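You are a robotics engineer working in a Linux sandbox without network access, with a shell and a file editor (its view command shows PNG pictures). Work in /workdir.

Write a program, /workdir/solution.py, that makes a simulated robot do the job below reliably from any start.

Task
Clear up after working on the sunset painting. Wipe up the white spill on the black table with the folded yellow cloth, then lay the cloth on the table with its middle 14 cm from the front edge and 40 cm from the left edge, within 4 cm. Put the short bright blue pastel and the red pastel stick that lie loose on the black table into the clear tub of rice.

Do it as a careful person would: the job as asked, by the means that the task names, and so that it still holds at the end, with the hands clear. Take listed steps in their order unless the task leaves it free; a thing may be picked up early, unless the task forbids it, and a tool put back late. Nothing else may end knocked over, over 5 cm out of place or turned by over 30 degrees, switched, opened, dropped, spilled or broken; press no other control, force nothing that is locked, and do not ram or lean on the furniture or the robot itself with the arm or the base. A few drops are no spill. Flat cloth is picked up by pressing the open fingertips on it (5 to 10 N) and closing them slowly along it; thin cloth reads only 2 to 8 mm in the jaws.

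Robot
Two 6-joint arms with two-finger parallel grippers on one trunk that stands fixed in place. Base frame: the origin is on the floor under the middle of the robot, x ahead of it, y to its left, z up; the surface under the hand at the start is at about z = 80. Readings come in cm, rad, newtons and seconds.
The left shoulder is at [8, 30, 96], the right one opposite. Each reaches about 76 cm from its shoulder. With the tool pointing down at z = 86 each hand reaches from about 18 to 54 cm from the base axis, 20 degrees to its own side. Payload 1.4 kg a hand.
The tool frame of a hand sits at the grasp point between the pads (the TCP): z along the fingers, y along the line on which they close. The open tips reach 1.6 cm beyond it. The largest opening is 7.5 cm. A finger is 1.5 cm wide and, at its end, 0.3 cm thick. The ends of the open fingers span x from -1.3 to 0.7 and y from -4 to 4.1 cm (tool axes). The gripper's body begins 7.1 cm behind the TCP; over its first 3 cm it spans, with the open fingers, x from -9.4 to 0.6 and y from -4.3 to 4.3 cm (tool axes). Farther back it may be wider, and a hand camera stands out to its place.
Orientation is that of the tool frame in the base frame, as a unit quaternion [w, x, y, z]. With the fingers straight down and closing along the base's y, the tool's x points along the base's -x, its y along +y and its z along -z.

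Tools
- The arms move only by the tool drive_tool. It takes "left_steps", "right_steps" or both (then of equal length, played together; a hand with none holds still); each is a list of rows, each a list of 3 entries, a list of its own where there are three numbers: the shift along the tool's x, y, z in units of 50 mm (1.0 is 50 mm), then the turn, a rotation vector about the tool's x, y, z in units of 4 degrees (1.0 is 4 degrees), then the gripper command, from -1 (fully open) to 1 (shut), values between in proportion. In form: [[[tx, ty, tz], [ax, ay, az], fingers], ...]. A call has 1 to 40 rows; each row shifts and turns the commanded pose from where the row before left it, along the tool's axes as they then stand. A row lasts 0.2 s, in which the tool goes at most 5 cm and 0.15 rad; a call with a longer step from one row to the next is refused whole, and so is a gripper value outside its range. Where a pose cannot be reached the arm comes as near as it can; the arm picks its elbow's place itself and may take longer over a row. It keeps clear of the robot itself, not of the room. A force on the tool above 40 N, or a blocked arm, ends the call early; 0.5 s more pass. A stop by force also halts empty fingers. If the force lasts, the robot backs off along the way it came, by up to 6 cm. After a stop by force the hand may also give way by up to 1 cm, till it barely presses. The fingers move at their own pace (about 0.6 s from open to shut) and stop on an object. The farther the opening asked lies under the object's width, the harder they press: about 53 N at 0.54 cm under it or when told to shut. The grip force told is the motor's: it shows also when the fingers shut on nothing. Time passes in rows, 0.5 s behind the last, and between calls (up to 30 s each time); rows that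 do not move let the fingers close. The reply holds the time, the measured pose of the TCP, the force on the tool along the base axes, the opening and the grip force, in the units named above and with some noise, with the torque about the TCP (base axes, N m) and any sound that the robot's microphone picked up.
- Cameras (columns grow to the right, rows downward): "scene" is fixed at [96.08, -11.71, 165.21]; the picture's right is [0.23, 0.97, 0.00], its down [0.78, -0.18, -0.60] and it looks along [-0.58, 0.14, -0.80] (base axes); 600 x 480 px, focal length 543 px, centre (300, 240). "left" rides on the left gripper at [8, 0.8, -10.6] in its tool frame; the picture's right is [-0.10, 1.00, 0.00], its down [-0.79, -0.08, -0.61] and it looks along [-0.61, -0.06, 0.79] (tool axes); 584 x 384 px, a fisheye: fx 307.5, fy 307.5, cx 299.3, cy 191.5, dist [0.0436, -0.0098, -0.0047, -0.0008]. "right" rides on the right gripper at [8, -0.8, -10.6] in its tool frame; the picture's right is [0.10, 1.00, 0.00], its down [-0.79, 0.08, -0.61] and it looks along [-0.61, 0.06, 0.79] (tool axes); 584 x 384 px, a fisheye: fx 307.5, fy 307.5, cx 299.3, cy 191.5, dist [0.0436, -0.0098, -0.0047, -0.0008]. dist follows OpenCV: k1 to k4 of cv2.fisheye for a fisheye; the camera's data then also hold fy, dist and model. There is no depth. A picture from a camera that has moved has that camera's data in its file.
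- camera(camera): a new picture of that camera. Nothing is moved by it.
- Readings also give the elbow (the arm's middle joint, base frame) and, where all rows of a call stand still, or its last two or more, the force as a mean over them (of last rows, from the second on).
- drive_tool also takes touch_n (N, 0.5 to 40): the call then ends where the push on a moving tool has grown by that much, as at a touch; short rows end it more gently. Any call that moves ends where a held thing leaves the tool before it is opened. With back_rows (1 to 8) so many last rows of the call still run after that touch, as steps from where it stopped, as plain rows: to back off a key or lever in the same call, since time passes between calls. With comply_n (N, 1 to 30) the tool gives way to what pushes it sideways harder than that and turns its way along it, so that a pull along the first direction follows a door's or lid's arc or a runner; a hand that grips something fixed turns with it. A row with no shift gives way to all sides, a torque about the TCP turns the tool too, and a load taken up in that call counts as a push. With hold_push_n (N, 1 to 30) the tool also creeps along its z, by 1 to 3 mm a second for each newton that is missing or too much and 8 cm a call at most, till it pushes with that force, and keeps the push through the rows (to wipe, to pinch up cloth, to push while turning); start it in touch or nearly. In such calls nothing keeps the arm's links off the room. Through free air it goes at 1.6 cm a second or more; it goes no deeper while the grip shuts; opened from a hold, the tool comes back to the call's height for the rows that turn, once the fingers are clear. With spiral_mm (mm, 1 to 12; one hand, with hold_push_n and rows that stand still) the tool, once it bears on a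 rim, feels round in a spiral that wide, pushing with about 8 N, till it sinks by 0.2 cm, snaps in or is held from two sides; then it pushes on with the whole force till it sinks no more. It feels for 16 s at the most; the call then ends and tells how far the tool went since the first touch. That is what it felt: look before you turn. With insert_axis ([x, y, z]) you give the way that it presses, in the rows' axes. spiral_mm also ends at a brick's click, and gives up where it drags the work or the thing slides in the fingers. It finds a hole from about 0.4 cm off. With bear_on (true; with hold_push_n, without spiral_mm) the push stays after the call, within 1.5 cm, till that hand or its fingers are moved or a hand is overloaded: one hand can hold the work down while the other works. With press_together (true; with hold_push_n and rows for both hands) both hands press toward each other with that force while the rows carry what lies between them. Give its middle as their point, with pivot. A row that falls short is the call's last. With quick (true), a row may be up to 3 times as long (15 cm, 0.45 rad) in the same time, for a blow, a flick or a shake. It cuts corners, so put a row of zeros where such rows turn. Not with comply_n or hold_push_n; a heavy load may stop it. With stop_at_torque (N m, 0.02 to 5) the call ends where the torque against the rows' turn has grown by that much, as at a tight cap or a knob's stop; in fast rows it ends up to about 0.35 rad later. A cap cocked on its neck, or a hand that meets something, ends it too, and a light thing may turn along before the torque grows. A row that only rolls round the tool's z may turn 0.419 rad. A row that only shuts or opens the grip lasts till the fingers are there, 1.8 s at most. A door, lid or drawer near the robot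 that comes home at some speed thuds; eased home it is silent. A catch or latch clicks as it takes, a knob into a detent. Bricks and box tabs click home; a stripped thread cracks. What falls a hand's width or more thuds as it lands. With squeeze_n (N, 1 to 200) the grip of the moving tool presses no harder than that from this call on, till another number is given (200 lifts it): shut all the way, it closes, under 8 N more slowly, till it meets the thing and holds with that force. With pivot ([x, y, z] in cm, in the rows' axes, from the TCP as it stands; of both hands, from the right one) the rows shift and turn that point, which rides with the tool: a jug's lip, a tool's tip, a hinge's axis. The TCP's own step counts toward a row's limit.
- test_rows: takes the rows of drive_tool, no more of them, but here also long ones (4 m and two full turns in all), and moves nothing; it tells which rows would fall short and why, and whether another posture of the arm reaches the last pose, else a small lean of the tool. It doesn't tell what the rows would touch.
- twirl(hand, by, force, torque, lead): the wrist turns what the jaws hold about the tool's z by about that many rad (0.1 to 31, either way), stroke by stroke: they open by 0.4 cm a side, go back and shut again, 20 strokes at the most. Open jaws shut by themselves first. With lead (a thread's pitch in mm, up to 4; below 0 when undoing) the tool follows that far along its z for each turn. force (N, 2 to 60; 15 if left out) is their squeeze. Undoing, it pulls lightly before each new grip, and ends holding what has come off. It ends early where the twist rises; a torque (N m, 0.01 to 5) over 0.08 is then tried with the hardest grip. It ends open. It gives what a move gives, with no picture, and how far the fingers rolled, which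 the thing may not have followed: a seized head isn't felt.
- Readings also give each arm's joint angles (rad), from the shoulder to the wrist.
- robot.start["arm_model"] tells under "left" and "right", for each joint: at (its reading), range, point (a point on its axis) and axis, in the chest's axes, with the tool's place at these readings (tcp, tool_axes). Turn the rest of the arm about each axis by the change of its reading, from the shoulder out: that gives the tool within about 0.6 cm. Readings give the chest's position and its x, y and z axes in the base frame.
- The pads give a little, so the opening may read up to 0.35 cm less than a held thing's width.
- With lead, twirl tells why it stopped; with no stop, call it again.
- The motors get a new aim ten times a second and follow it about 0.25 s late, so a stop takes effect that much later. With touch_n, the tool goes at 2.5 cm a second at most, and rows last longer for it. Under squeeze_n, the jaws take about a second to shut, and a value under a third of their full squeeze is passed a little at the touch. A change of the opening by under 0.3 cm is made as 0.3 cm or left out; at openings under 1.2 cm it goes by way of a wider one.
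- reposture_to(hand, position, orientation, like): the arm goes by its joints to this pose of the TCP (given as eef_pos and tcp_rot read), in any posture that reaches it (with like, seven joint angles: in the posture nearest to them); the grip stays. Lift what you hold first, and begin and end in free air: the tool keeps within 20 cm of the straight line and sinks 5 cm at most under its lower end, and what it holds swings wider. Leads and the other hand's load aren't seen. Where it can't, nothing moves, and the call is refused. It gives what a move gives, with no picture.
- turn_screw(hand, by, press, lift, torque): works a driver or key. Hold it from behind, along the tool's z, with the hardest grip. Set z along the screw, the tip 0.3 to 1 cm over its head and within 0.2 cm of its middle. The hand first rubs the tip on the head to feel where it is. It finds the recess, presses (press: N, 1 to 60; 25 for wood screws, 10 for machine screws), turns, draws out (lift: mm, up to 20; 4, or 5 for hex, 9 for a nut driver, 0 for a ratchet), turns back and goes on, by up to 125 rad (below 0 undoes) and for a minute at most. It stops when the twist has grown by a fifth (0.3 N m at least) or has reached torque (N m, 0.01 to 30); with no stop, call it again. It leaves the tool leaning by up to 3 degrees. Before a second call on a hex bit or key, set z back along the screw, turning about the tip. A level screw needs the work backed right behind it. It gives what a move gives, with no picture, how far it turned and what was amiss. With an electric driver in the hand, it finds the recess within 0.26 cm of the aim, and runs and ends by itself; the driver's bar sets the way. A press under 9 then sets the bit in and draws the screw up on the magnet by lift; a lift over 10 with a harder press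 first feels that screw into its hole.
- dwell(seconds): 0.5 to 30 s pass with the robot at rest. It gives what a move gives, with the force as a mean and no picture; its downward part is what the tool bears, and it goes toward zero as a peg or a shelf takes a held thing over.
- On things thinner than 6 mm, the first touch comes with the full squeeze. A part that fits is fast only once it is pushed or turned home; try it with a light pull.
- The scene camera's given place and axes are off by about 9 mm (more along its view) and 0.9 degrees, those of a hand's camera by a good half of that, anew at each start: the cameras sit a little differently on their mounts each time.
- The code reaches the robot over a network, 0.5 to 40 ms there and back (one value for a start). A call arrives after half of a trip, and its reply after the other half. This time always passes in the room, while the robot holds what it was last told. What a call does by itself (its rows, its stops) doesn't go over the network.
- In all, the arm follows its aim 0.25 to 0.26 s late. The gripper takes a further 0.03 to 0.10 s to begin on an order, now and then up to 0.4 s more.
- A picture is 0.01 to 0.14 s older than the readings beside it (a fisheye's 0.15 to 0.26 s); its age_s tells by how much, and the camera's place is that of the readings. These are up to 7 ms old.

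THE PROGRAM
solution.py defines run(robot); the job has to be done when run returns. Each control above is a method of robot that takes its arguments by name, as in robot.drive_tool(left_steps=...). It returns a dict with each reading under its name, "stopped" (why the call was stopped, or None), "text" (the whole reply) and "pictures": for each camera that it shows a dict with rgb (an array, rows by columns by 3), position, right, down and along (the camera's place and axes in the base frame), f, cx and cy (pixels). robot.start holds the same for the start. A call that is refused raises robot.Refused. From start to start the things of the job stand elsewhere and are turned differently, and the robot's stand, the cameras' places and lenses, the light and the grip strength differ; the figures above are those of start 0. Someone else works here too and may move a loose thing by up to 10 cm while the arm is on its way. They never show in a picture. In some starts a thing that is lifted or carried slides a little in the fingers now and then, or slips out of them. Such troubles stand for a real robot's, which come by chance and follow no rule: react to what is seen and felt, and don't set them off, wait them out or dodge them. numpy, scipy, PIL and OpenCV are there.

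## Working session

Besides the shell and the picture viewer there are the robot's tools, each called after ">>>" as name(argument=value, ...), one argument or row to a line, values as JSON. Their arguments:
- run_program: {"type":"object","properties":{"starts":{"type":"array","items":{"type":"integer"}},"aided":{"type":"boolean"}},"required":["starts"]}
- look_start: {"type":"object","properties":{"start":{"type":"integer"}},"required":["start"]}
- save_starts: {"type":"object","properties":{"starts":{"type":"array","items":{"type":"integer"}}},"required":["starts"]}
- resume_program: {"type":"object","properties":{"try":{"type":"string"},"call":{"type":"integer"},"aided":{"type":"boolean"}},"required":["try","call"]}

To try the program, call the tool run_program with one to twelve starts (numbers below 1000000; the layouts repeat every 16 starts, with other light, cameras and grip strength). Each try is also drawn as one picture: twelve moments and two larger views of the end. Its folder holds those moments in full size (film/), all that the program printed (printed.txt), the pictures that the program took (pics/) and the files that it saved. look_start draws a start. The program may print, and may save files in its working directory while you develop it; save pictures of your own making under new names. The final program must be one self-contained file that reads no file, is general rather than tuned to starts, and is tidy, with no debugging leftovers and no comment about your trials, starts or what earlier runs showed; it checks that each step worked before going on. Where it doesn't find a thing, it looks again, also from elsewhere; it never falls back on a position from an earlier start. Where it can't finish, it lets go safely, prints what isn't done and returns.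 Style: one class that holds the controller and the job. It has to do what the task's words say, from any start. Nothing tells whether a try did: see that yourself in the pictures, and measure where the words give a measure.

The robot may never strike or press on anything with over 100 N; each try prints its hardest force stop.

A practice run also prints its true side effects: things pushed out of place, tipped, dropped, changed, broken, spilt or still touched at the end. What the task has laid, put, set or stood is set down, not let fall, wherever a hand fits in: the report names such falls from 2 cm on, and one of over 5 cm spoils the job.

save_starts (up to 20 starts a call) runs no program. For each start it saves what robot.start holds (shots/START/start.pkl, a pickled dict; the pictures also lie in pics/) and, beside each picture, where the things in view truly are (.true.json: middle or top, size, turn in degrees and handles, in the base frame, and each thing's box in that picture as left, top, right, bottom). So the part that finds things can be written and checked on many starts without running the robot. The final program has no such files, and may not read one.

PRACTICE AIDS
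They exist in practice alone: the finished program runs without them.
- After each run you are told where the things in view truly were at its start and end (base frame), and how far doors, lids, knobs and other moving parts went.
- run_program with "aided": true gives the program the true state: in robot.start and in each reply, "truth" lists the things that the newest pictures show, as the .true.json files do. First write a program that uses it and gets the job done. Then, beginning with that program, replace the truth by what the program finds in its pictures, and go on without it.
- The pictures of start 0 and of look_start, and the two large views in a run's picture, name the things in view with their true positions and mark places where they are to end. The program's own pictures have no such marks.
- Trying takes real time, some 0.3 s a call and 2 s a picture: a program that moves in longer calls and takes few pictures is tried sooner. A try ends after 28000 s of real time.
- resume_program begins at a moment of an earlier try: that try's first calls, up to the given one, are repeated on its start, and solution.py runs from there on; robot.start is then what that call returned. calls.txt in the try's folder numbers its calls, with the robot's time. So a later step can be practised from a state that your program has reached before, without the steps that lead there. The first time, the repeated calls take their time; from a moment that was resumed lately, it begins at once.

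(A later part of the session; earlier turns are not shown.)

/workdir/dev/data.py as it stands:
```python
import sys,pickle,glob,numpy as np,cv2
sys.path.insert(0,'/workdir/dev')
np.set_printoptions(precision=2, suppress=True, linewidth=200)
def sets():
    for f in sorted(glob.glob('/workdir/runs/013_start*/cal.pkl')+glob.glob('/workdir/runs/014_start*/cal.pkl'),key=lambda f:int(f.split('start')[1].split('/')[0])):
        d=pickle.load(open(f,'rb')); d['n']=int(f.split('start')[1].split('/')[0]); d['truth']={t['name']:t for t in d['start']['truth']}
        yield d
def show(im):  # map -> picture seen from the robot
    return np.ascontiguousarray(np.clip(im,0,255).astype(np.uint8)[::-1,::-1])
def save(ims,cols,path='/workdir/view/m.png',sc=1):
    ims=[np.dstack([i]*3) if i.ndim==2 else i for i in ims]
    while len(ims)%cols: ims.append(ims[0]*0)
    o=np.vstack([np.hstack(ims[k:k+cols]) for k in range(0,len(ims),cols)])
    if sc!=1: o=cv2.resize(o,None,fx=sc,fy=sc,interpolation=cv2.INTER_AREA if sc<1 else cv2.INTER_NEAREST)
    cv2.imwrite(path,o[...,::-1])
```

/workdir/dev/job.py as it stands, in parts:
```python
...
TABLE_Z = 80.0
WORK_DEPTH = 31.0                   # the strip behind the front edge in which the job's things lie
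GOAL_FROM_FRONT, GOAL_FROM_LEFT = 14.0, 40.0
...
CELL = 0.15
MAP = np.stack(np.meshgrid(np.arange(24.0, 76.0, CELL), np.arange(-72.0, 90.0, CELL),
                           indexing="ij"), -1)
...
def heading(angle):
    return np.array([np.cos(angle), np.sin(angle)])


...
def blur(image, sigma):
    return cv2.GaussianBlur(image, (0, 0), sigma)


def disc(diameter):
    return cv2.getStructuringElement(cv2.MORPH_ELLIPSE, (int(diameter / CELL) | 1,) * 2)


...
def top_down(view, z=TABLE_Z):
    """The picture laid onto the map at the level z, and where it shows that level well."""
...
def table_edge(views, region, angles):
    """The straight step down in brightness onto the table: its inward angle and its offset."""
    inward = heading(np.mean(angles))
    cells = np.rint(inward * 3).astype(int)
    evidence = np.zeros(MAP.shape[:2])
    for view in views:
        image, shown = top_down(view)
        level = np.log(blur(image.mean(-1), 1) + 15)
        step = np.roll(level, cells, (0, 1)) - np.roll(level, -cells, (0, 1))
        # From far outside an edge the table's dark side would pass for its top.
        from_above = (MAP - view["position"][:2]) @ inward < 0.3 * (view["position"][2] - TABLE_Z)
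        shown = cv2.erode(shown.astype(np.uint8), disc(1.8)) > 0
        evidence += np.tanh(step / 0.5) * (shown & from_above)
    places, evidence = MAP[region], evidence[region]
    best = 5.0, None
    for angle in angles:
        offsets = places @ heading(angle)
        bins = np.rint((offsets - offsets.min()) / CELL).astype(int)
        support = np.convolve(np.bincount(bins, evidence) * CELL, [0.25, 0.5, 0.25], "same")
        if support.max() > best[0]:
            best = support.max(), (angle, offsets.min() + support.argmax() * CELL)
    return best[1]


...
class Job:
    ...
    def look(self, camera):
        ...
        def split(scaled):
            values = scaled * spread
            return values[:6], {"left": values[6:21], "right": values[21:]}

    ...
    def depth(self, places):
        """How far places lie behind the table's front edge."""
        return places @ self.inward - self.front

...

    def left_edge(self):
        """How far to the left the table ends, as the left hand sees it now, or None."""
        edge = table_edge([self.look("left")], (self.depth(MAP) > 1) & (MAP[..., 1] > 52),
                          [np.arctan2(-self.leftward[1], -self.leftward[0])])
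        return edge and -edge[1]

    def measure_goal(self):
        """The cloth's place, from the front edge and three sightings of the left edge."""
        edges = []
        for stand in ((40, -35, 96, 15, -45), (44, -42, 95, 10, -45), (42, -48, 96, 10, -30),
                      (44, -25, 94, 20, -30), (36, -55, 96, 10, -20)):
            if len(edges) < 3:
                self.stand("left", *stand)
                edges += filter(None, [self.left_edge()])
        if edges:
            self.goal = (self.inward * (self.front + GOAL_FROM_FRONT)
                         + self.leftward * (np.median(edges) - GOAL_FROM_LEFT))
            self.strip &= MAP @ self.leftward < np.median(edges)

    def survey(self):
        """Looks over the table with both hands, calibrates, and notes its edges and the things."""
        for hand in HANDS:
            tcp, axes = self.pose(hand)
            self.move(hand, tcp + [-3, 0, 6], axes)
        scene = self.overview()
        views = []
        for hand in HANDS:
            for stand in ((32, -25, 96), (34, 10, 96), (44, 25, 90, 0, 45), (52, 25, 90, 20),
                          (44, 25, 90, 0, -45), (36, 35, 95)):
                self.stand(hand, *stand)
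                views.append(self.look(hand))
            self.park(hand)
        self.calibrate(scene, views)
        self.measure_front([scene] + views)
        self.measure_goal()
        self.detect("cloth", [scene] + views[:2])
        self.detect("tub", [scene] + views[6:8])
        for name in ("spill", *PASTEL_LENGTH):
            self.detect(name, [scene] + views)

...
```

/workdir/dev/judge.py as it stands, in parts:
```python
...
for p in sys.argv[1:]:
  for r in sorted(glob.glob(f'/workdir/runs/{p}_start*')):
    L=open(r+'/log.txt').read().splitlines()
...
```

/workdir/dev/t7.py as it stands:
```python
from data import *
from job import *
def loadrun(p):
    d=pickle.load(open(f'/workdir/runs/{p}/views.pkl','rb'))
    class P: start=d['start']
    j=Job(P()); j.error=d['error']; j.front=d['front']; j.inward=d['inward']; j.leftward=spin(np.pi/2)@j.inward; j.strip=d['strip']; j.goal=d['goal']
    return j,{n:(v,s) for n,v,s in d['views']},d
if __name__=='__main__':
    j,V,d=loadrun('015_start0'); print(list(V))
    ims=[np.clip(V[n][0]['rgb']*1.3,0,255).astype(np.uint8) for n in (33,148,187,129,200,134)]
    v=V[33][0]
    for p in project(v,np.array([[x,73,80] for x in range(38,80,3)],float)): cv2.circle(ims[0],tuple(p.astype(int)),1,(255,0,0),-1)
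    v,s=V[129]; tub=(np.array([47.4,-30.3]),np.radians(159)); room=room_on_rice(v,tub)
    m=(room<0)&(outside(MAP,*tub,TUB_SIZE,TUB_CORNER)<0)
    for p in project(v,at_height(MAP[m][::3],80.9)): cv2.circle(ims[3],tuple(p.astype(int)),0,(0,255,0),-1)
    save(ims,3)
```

View /workdir/view/m.png

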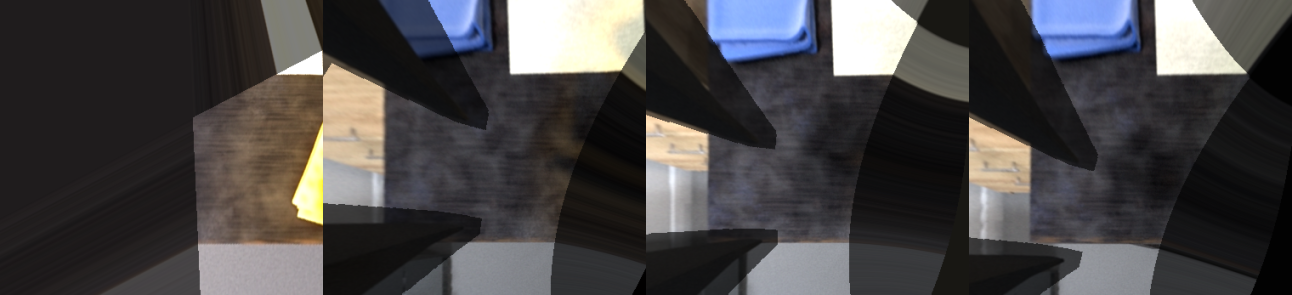

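```bash
cd /workdir/dev; cat > t21.py <<'E'
from t7 import *
def evid(views,inward,f):
    cells=np.rint(inward*3).astype(int); ev=np.zeros(MAP.shape[:2])
    for view in views:
        image, shown = top_down(view)
        level = np.log(blur(image.mean(-1), 1) + 15)
        step = np.roll(level, cells, (0, 1)) - np.roll(level, -cells, (0, 1))
        fa = (MAP - view["position"][:2]) @ inward < 0.3 * (view["position"][2] - TABLE_Z)
        shown = cv2.erode(shown.astype(np.uint8), disc(1.8)) > 0
        ev += f(step) * (shown & fa)
    return ev
def prof(ev,region,angle):
    pl,e=MAP[region],ev[region]; o=pl@heading(angle); b=np.rint((o-o.min())/CELL).astype(int)
    s=np.convolve(np.bincount(b,e)*CELL,[.25,.5,.25],'same'); y=(o.min()+np.arange(len(s))*CELL)
    i=s.argmax(); m=np.abs(y-y[i])>2; k=np.where(m,s,-9).argmax()
    return y[i],s[i],y[k],s[k]
F={'old':lambda s:np.tanh(s/0.5),'new':lambda s:np.tanh((s-0.25).clip(0)/0.4)}
for r in sorted(glob.glob('/workdir/runs/01[789]_start*')+glob.glob('/workdir/runs/02[01]_start*')):
    j,V,d=loadrun(r.split('/')[-1])
    top=[t for t in d['start']['truth'] if t['name']=='work table'][0]['top']; te=top[1]+68.4; tf=top[0]-43.5
    calls=[int(l.split()[0]) for l in open(r+'/log.txt') if ' left_edge ' in l]
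    if '/02' not in r: calls=[[n for n,v,s in d['views']][13]]
    ang=np.arctan2(-j.leftward[1],-j.leftward[0])
    reg=(j.depth(MAP)>1)&(j.depth(MAP)<24)&(MAP[...,1]>52)
    vs=[v for n,v,s in d['views']][:13]
    out=[]
    for k,f in F.items():
        a,b,c,e=prof(evid(vs,heading(0),f),MAP[...,0]<50,np.arctan2(*j.inward[::-1])); out.append('F %4.1f (%3.0f/%3.0f)'%(a-tf,b,e))
    for n in calls:
        a,b,c,e=prof(evid([V[n][0]],heading(ang),F['new']),reg,ang); out.append('%4.1f (%4.1f/%3.1f)'%(-a-te,b,e))
    print(r.split('/')[-1].ljust(12),' | '.join(out))
E
python3 t21.py
```

```text
017_start1   F  0.3 (175/ 35) | F -0.0 (125/ 41) |  0.6 (12.7/0.1)
017_start10  F  0.4 (132/ 41) | F -13.9 (109/ 98) |  0.5 (12.3/0.2)
017_start11  F  0.2 (123/ 34) | F -13.9 ( 88/ 87) |  0.8 (11.6/0.4)
017_start13  F  0.0 (178/ 25) | F -0.1 (121/ 76) |  0.6 (11.9/0.1)
017_start14  F -0.6 (194/ 16) | F -0.5 (164/ 72) |  1.3 (12.9/0.2)
017_start3   F -0.5 (166/ 21) | F -0.3 (132/ 98) |  0.5 (13.8/0.3)
017_start4   F  0.2 (106/ 37) | F -13.9 ( 99/ 92) |  1.0 (11.4/0.3)
017_start6   F  0.1 (121/ 38) | F -0.1 ( 88/ 39) |  0.6 ( 9.5/0.2)
017_start7   F  0.1 (133/ 45) | F -0.1 (105/ 41) |  0.9 ( 9.7/0.2)
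017_start8   F -0.0 (170/ 34) | F -0.2 (116/ 50) |  0.5 (11.4/0.2)
018_start12  F -0.1 (138/ 34) | F -0.4 (102/ 42) |  0.3 (11.5/0.3)
018_start15  F  0.1 (124/ 31) | F -0.1 ( 85/ 43) |  1.8 (11.2/0.2)
018_start16  F  0.1 (127/ 37) | F -13.9 (107/ 93) |  1.1 (11.0/0.3)
018_start18  F  0.1 (114/ 36) | F -13.9 ( 99/ 77) |  0.9 (10.3/0.1)
018_start21  F -0.5 ( 90/ 35) | F -0.4 ( 65/ 45) |  0.4 (14.4/0.1)
018_start25  F  0.1 (128/ 46) | F -0.0 ( 87/ 80) |  0.7 ( 9.7/0.3)
018_start38  F  0.2 (111/ 41) | F  0.2 ( 73/ 35) |  1.6 ( 8.2/0.1)
018_start41  F  0.2 (130/ 42) | F -0.0 (109/103) |  0.9 (10.1/0.1)
018_start55  F  0.1 (111/ 39) | F -0.2 ( 80/ 46) |  0.7 ( 9.4/0.2)
018_start67  F -0.2 (196/ 25) | F -0.4 (125/ 42) |  1.3 (15.0/0.0)
018_start77  F -0.3 (159/ 28) | F -0.3 (138/ 32) |  0.4 (11.7/0.1)
018_start94  F -0.6 (196/ 16) | F -0.6 (155/ 86) |  1.0 (12.9/0.2)
019_start1   F  0.1 (173/ 31) | F -0.0 (123/ 40) |  0.9 (12.4/0.3)
019_start10  F  0.4 (130/ 41) | F -13.9 (109/100) |  0.5 (12.2/0.2)
019_start12  F -0.1 (137/ 34) | F -0.4 (104/ 43) |  0.6 (11.8/0.4)
019_start15  F  0.1 (124/ 31) | F -0.1 ( 82/ 43) |  1.5 (11.3/0.2)
019_start3   F -0.0 (180/ 23) | F -0.2 (128/ 47) |  1.6 (14.2/0.2)
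019_start6   F  0.1 (124/ 37) | F -0.1 ( 88/ 39) |  0.8 ( 9.4/0.1)
019_start8   F -0.0 (169/ 33) | F -0.2 (113/ 49) |  0.2 (11.1/0.1)
020_start12  F -0.1 (136/ 35) | F -0.4 (101/ 43) |  0.8 (11.6/0.3) |  0.5 ( 5.4/0.0) |  0.6 ( 5.3/0.0)
020_start15  F  0.1 (121/ 31) | F -0.1 ( 82/ 43) |  1.3 (11.2/0.2) |  1.3 ( 4.5/0.0) |  1.2 ( 4.3/0.0)
020_start16  F  0.1 (127/ 41) | F -13.9 (107/ 93) |  1.0 (10.8/0.4) |  0.8 ( 4.5/0.0) |  1.0 ( 4.3/0.1)
020_start21  F  0.1 (107/ 45) | F -0.1 ( 71/ 48) |  1.0 (14.9/0.1) |  0.7 ( 5.0/0.0) |  0.8 ( 5.1/0.0)
020_start3   F -0.0 (182/ 25) | F -0.2 (123/ 48) |  1.6 (14.6/0.1) |  1.4 ( 7.2/0.0) |  1.4 ( 7.9/0.2)
020_start38  F  0.2 (115/ 33) | F  0.1 ( 95/ 44) |  0.9 ( 8.6/0.1) |  0.8 ( 9.6/0.8) |  0.8 ( 8.2/1.0)
021_start0   F  0.1 (119/ 42) | F -13.9 (105/ 98) |  1.0 (11.4/0.4) |  0.7 ( 5.0/0.0) |  0.8 ( 4.6/0.0)
021_start10  F  0.4 (132/ 40) | F -13.9 (110/104) |  0.5 (12.2/0.1) |  0.7 ( 5.2/0.1) |  0.7 ( 5.1/0.0)
021_start5   F -0.1 (105/ 35) | F -0.3 ( 72/ 33) |  1.2 (14.0/0.0) |  1.4 ( 4.6/0.1) |  1.2 ( 4.9/0.0)
```

```bash
cd /workdir/dev; sed -i 's/disc(1.8)) > 0/disc(1.8), borderValue=0) > 0/; s/^F=.*/F={"old":lambda s:np.tanh(s\/0.5),"new":lambda s:np.tanh((s-s.clip(-0.2,0.2))\/0.4)}/' t21.py; python3 t21.py
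```

```text
017_start1   F  0.3 (175/ 35) | F -0.0 (125/ 19) |  0.6 (13.4/0.3)
017_start10  F  0.4 (132/ 41) | F  0.1 (100/ 27) |  0.5 (13.2/0.5)
017_start11  F  0.2 (123/ 34) | F -0.0 ( 84/ 21) |  0.8 (12.3/0.8)
017_start13  F  0.0 (178/ 25) | F -0.1 (121/ 10) |  0.6 (12.4/0.2)
017_start14  F -0.6 (194/ 16) | F -0.5 (148/  7) |  1.3 (13.6/0.3)
017_start3   F -0.5 (166/ 21) | F -0.1 (123/ 13) |  0.5 (14.3/0.5)
017_start4   F  0.2 (106/ 37) | F -0.0 ( 82/ 23) |  1.0 (12.2/0.7)
017_start6   F  0.1 (121/ 38) | F -0.1 ( 87/ 26) |  0.6 (10.3/0.5)
017_start7   F  0.1 (133/ 45) | F -0.1 (104/ 27) |  0.9 (10.5/0.5)
017_start8   F -0.0 (170/ 28) | F -0.2 (118/ 16) |  0.5 (12.0/0.3)
018_start12  F -0.1 (138/ 34) | F -0.2 ( 99/ 20) |  0.3 (12.3/0.6)
018_start15  F  0.1 (124/ 31) | F -0.1 ( 89/ 19) |  1.8 (12.1/0.5)
018_start16  F  0.1 (127/ 37) | F -0.2 ( 89/ 25) |  1.1 (11.8/0.7)
018_start18  F  0.1 (114/ 36) | F  0.1 ( 76/ 25) |  0.9 (11.0/0.4)
018_start21  F -0.5 ( 89/ 35) | F -0.4 ( 59/ 24) |  0.4 (15.3/0.2)
018_start25  F  0.1 (128/ 46) | F -0.0 ( 88/ 30) |  0.7 (10.4/0.4)
018_start38  F  0.2 (112/ 41) | F  0.0 ( 70/ 26) |  1.6 ( 8.9/0.3)
018_start41  F  0.2 (130/ 42) | F -0.0 (102/ 26) |  0.9 (10.9/0.3)
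018_start55  F  0.1 (111/ 39) | F -0.0 ( 77/ 26) |  0.7 (10.2/0.5)
018_start67  F -0.2 (196/ 24) | F -0.4 (131/  7) |  1.3 (15.5/0.2)
018_start77  F -0.3 (159/ 21) | F -0.3 (126/ 12) |  0.4 (12.3/0.2)
018_start94  F -0.6 (196/ 16) | F -0.6 (151/  6) |  1.0 (13.6/0.3)
019_start1   F  0.1 (173/ 31) | F -0.0 (124/ 18) |  0.9 (13.1/0.4)
019_start10  F  0.4 (130/ 41) | F  0.1 (101/ 27) |  0.5 (13.1/0.4)
019_start12  F -0.1 (137/ 34) | F -0.4 (101/ 20) |  0.6 (12.6/0.7)
019_start15  F  0.1 (125/ 31) | F -0.1 ( 87/ 19) |  1.5 (12.2/0.5)
019_start3   F -0.0 (180/ 22) | F -0.2 (129/ 11) |  1.6 (14.8/0.4)
019_start6   F  0.1 (124/ 37) | F -0.1 ( 89/ 26) |  0.8 (10.2/0.4)
019_start8   F -0.0 (169/ 25) | F -0.2 (117/ 16) |  0.2 (11.7/0.2)
020_start12  F -0.1 (136/ 35) | F -0.2 ( 99/ 20) |  0.8 (12.5/0.6) |  0.5 ( 6.3/0.1) |  0.8 ( 5.8/0.1)
020_start15  F  0.1 (121/ 31) | F  0.1 ( 87/ 19) |  1.3 (12.1/0.5) |  1.3 ( 5.3/0.2) |  1.2 ( 4.8/0.1)
020_start16  F  0.1 (127/ 41) | F -0.2 ( 87/ 28) |  1.0 (11.7/0.8) |  0.8 ( 5.3/0.2) |  1.0 ( 4.7/0.3)
020_start21  F  0.1 (107/ 45) | F -0.1 ( 74/ 30) |  1.0 (15.6/0.2) |  0.7 ( 5.7/0.1) |  0.8 ( 5.6/0.2)
020_start3   F -0.0 (182/ 25) | F -0.2 (127/ 12) |  1.6 (15.2/0.2) |  1.4 ( 8.1/0.1) |  1.4 ( 8.9/0.4)
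020_start38  F  0.2 (115/ 33) | F  0.1 ( 95/ 20) |  0.9 ( 9.4/0.3) |  0.8 (10.3/0.9) |  0.8 ( 8.6/1.2)
021_start0   F  0.1 (119/ 42) | F -0.2 ( 90/ 30) |  1.0 (12.2/0.7) |  0.7 ( 5.8/0.1) |  1.0 ( 5.1/0.2)
021_start10  F  0.4 (132/ 40) | F  0.1 (103/ 26) |  0.5 (13.1/0.4) |  0.7 ( 6.0/0.3) |  0.7 ( 5.6/0.1)
021_start5   F -0.1 (105/ 35) | F -0.3 ( 72/ 21) |  1.2 (14.8/0.1) |  1.4 ( 5.3/0.2) |  1.2 ( 5.4/0.1)
```

```bash
cd /workdir/dev; python3 - <<'E'
s=open('job.py').read()
def rep(a,b,n=1):
    global s
    assert s.count(a)==n,(a,s.count(a))
    s=s.replace(a,b)
rep('''        step = np.roll(level, cells, (0, 1)) - np.roll(level, -cells, (0, 1))
''','''        step = np.roll(level, cells, (0, 1)) - np.roll(level, -cells, (0, 1))
        step -= step.clip(-0.2, 0.2)    # the wood's own mottling doesn't count
''')
rep('''        shown = cv2.erode(shown.astype(np.uint8), disc(1.8)) > 0
        evidence += np.tanh(step / 0.5) * (shown & from_above)
''','''        shown = cv2.erode(shown.astype(np.uint8), disc(1.8), borderValue=0) > 0
        evidence += np.tanh(step / 0.4) * (shown & from_above)
''')
rep('best = 5.0, None','best = 3.0, None')
a=s.index('    def left_edge(self):'); b=s.index('    def survey(self):')
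s=s[:a]+'''    def left_edge(self):
        """How far to the left the table ends, as the left hand sees it now, or None."""
        # Farther back lie light things whose sides look like an edge.
        bare = (self.depth(MAP) > 1) & (self.depth(MAP) < WORK_DEPTH - 7) & (MAP[..., 1] > 52)
        edge = table_edge([self.look("left")], bare,
                          [np.arctan2(-self.leftward[1], -self.leftward[0])])
        return None if edge is None else -edge[1]

    def measure_goal(self):
        """The cloth's place, from the front edge and two sightings of the left edge that agree."""
        edges = []
        for stand in ((40, -35, 96, 15, -45), (44, -42, 95, 10, -45), (42, -48, 96, 10, -30),
                      (44, -25, 94, 20, -30), (36, -55, 96, 10, -20)):
            self.stand("left", *stand)
            edge = self.left_edge()
            if edge is None:
                continue
            if any(abs(edge - earlier) < 1.0 for earlier in edges):
                self.goal = (self.inward * (self.front + GOAL_FROM_FRONT)
                             + self.leftward * (edge - GOAL_FROM_LEFT))
                self.strip &= MAP @ self.leftward < edge
                return
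            edges.append(edge)

'''+s[b:]
open('job.py','w').write(s)
E
awk 'length>100{print FILENAME":"FNR": "length}' job.py
cat > endu.py <<'E'
# end-vs-start scene montage from the pics of untraced runs
from data import *
import os
ims=[]
runs=sorted(sum([glob.glob(f'/workdir/runs/{p}_start*') for p in sys.argv[1:]],[]),key=lambda r:int(r.split('start')[1]))
for r in runs:
    sc=sorted(glob.glob(r+'/pics/*_scene.png'))
    a,b=[cv2.imread(f)[...,::-1] for f in (sc[1],sc[-1])]
    diff=cv2.GaussianBlur(np.abs(a.astype(np.float32)-b).max(-1),(0,0),1)
    im=np.clip(b*1.25,0,255).astype(np.uint8).copy()
    cs,_=cv2.findContours((diff>40).astype(np.uint8),cv2.RETR_EXTERNAL,cv2.CHAIN_APPROX_NONE)
    cv2.drawContours(im,[c for c in cs if len(c)>6],-1,(0,255,0),1)
    im=np.ascontiguousarray(im[130:460,40:600]); cv2.putText(im,r.split('/')[-1],(3,14),0,0.5,(255,255,0),1); ims.append(im)
save(ims,3,sc=0.85)
E
python3 endu.py 022
```

```text
(no output)
```

View /workdir/view/m.png

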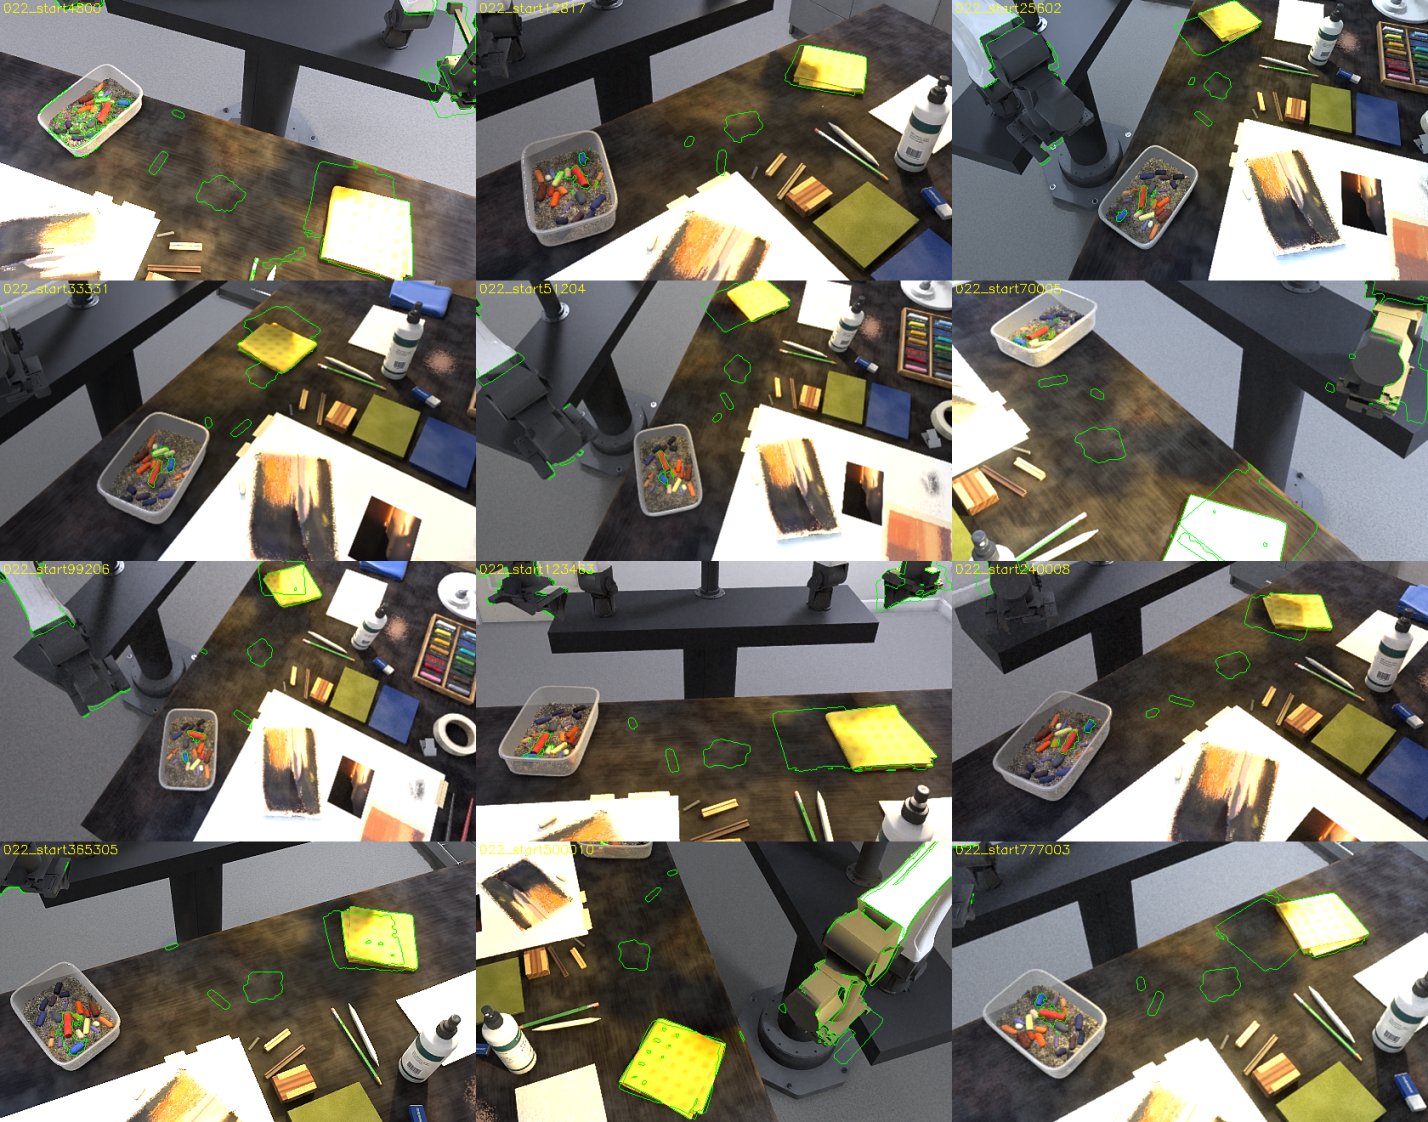

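```bash
cd /workdir/dev; python3 - <<'E'
from data import *
sc=sorted(glob.glob('/workdir/runs/022_start4800/pics/*_scene.png')); print(sc)
ims=[cv2.imread(f)[300:480,230:560,::-1] for f in (sc[1],sc[-1])]
save(ims,2,sc=2)
E
```

```text
['/workdir/runs/022_start4800/pics/000_scene.png', '/workdir/runs/022_start4800/pics/006_scene.png', '/workdir/runs/022_start4800/pics/048_scene.png', '/workdir/runs/022_start4800/pics/232_scene.png']
```

View /workdir/view/m.png

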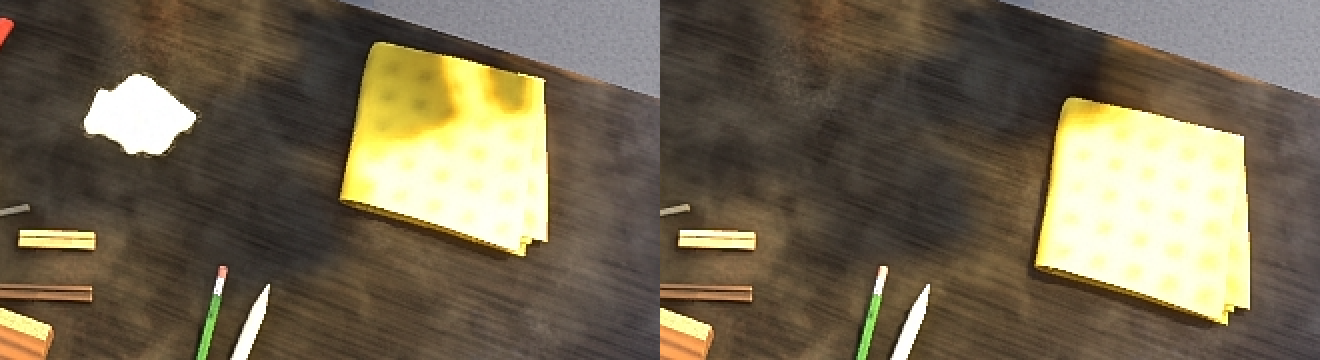

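```bash
cd /workdir/dev; cp job.py ../solution.py; cp job.py job_v5.py; python3 -c "import ast;ast.parse(open('/workdir/solution.py').read())"
```

```text
(no output)
```

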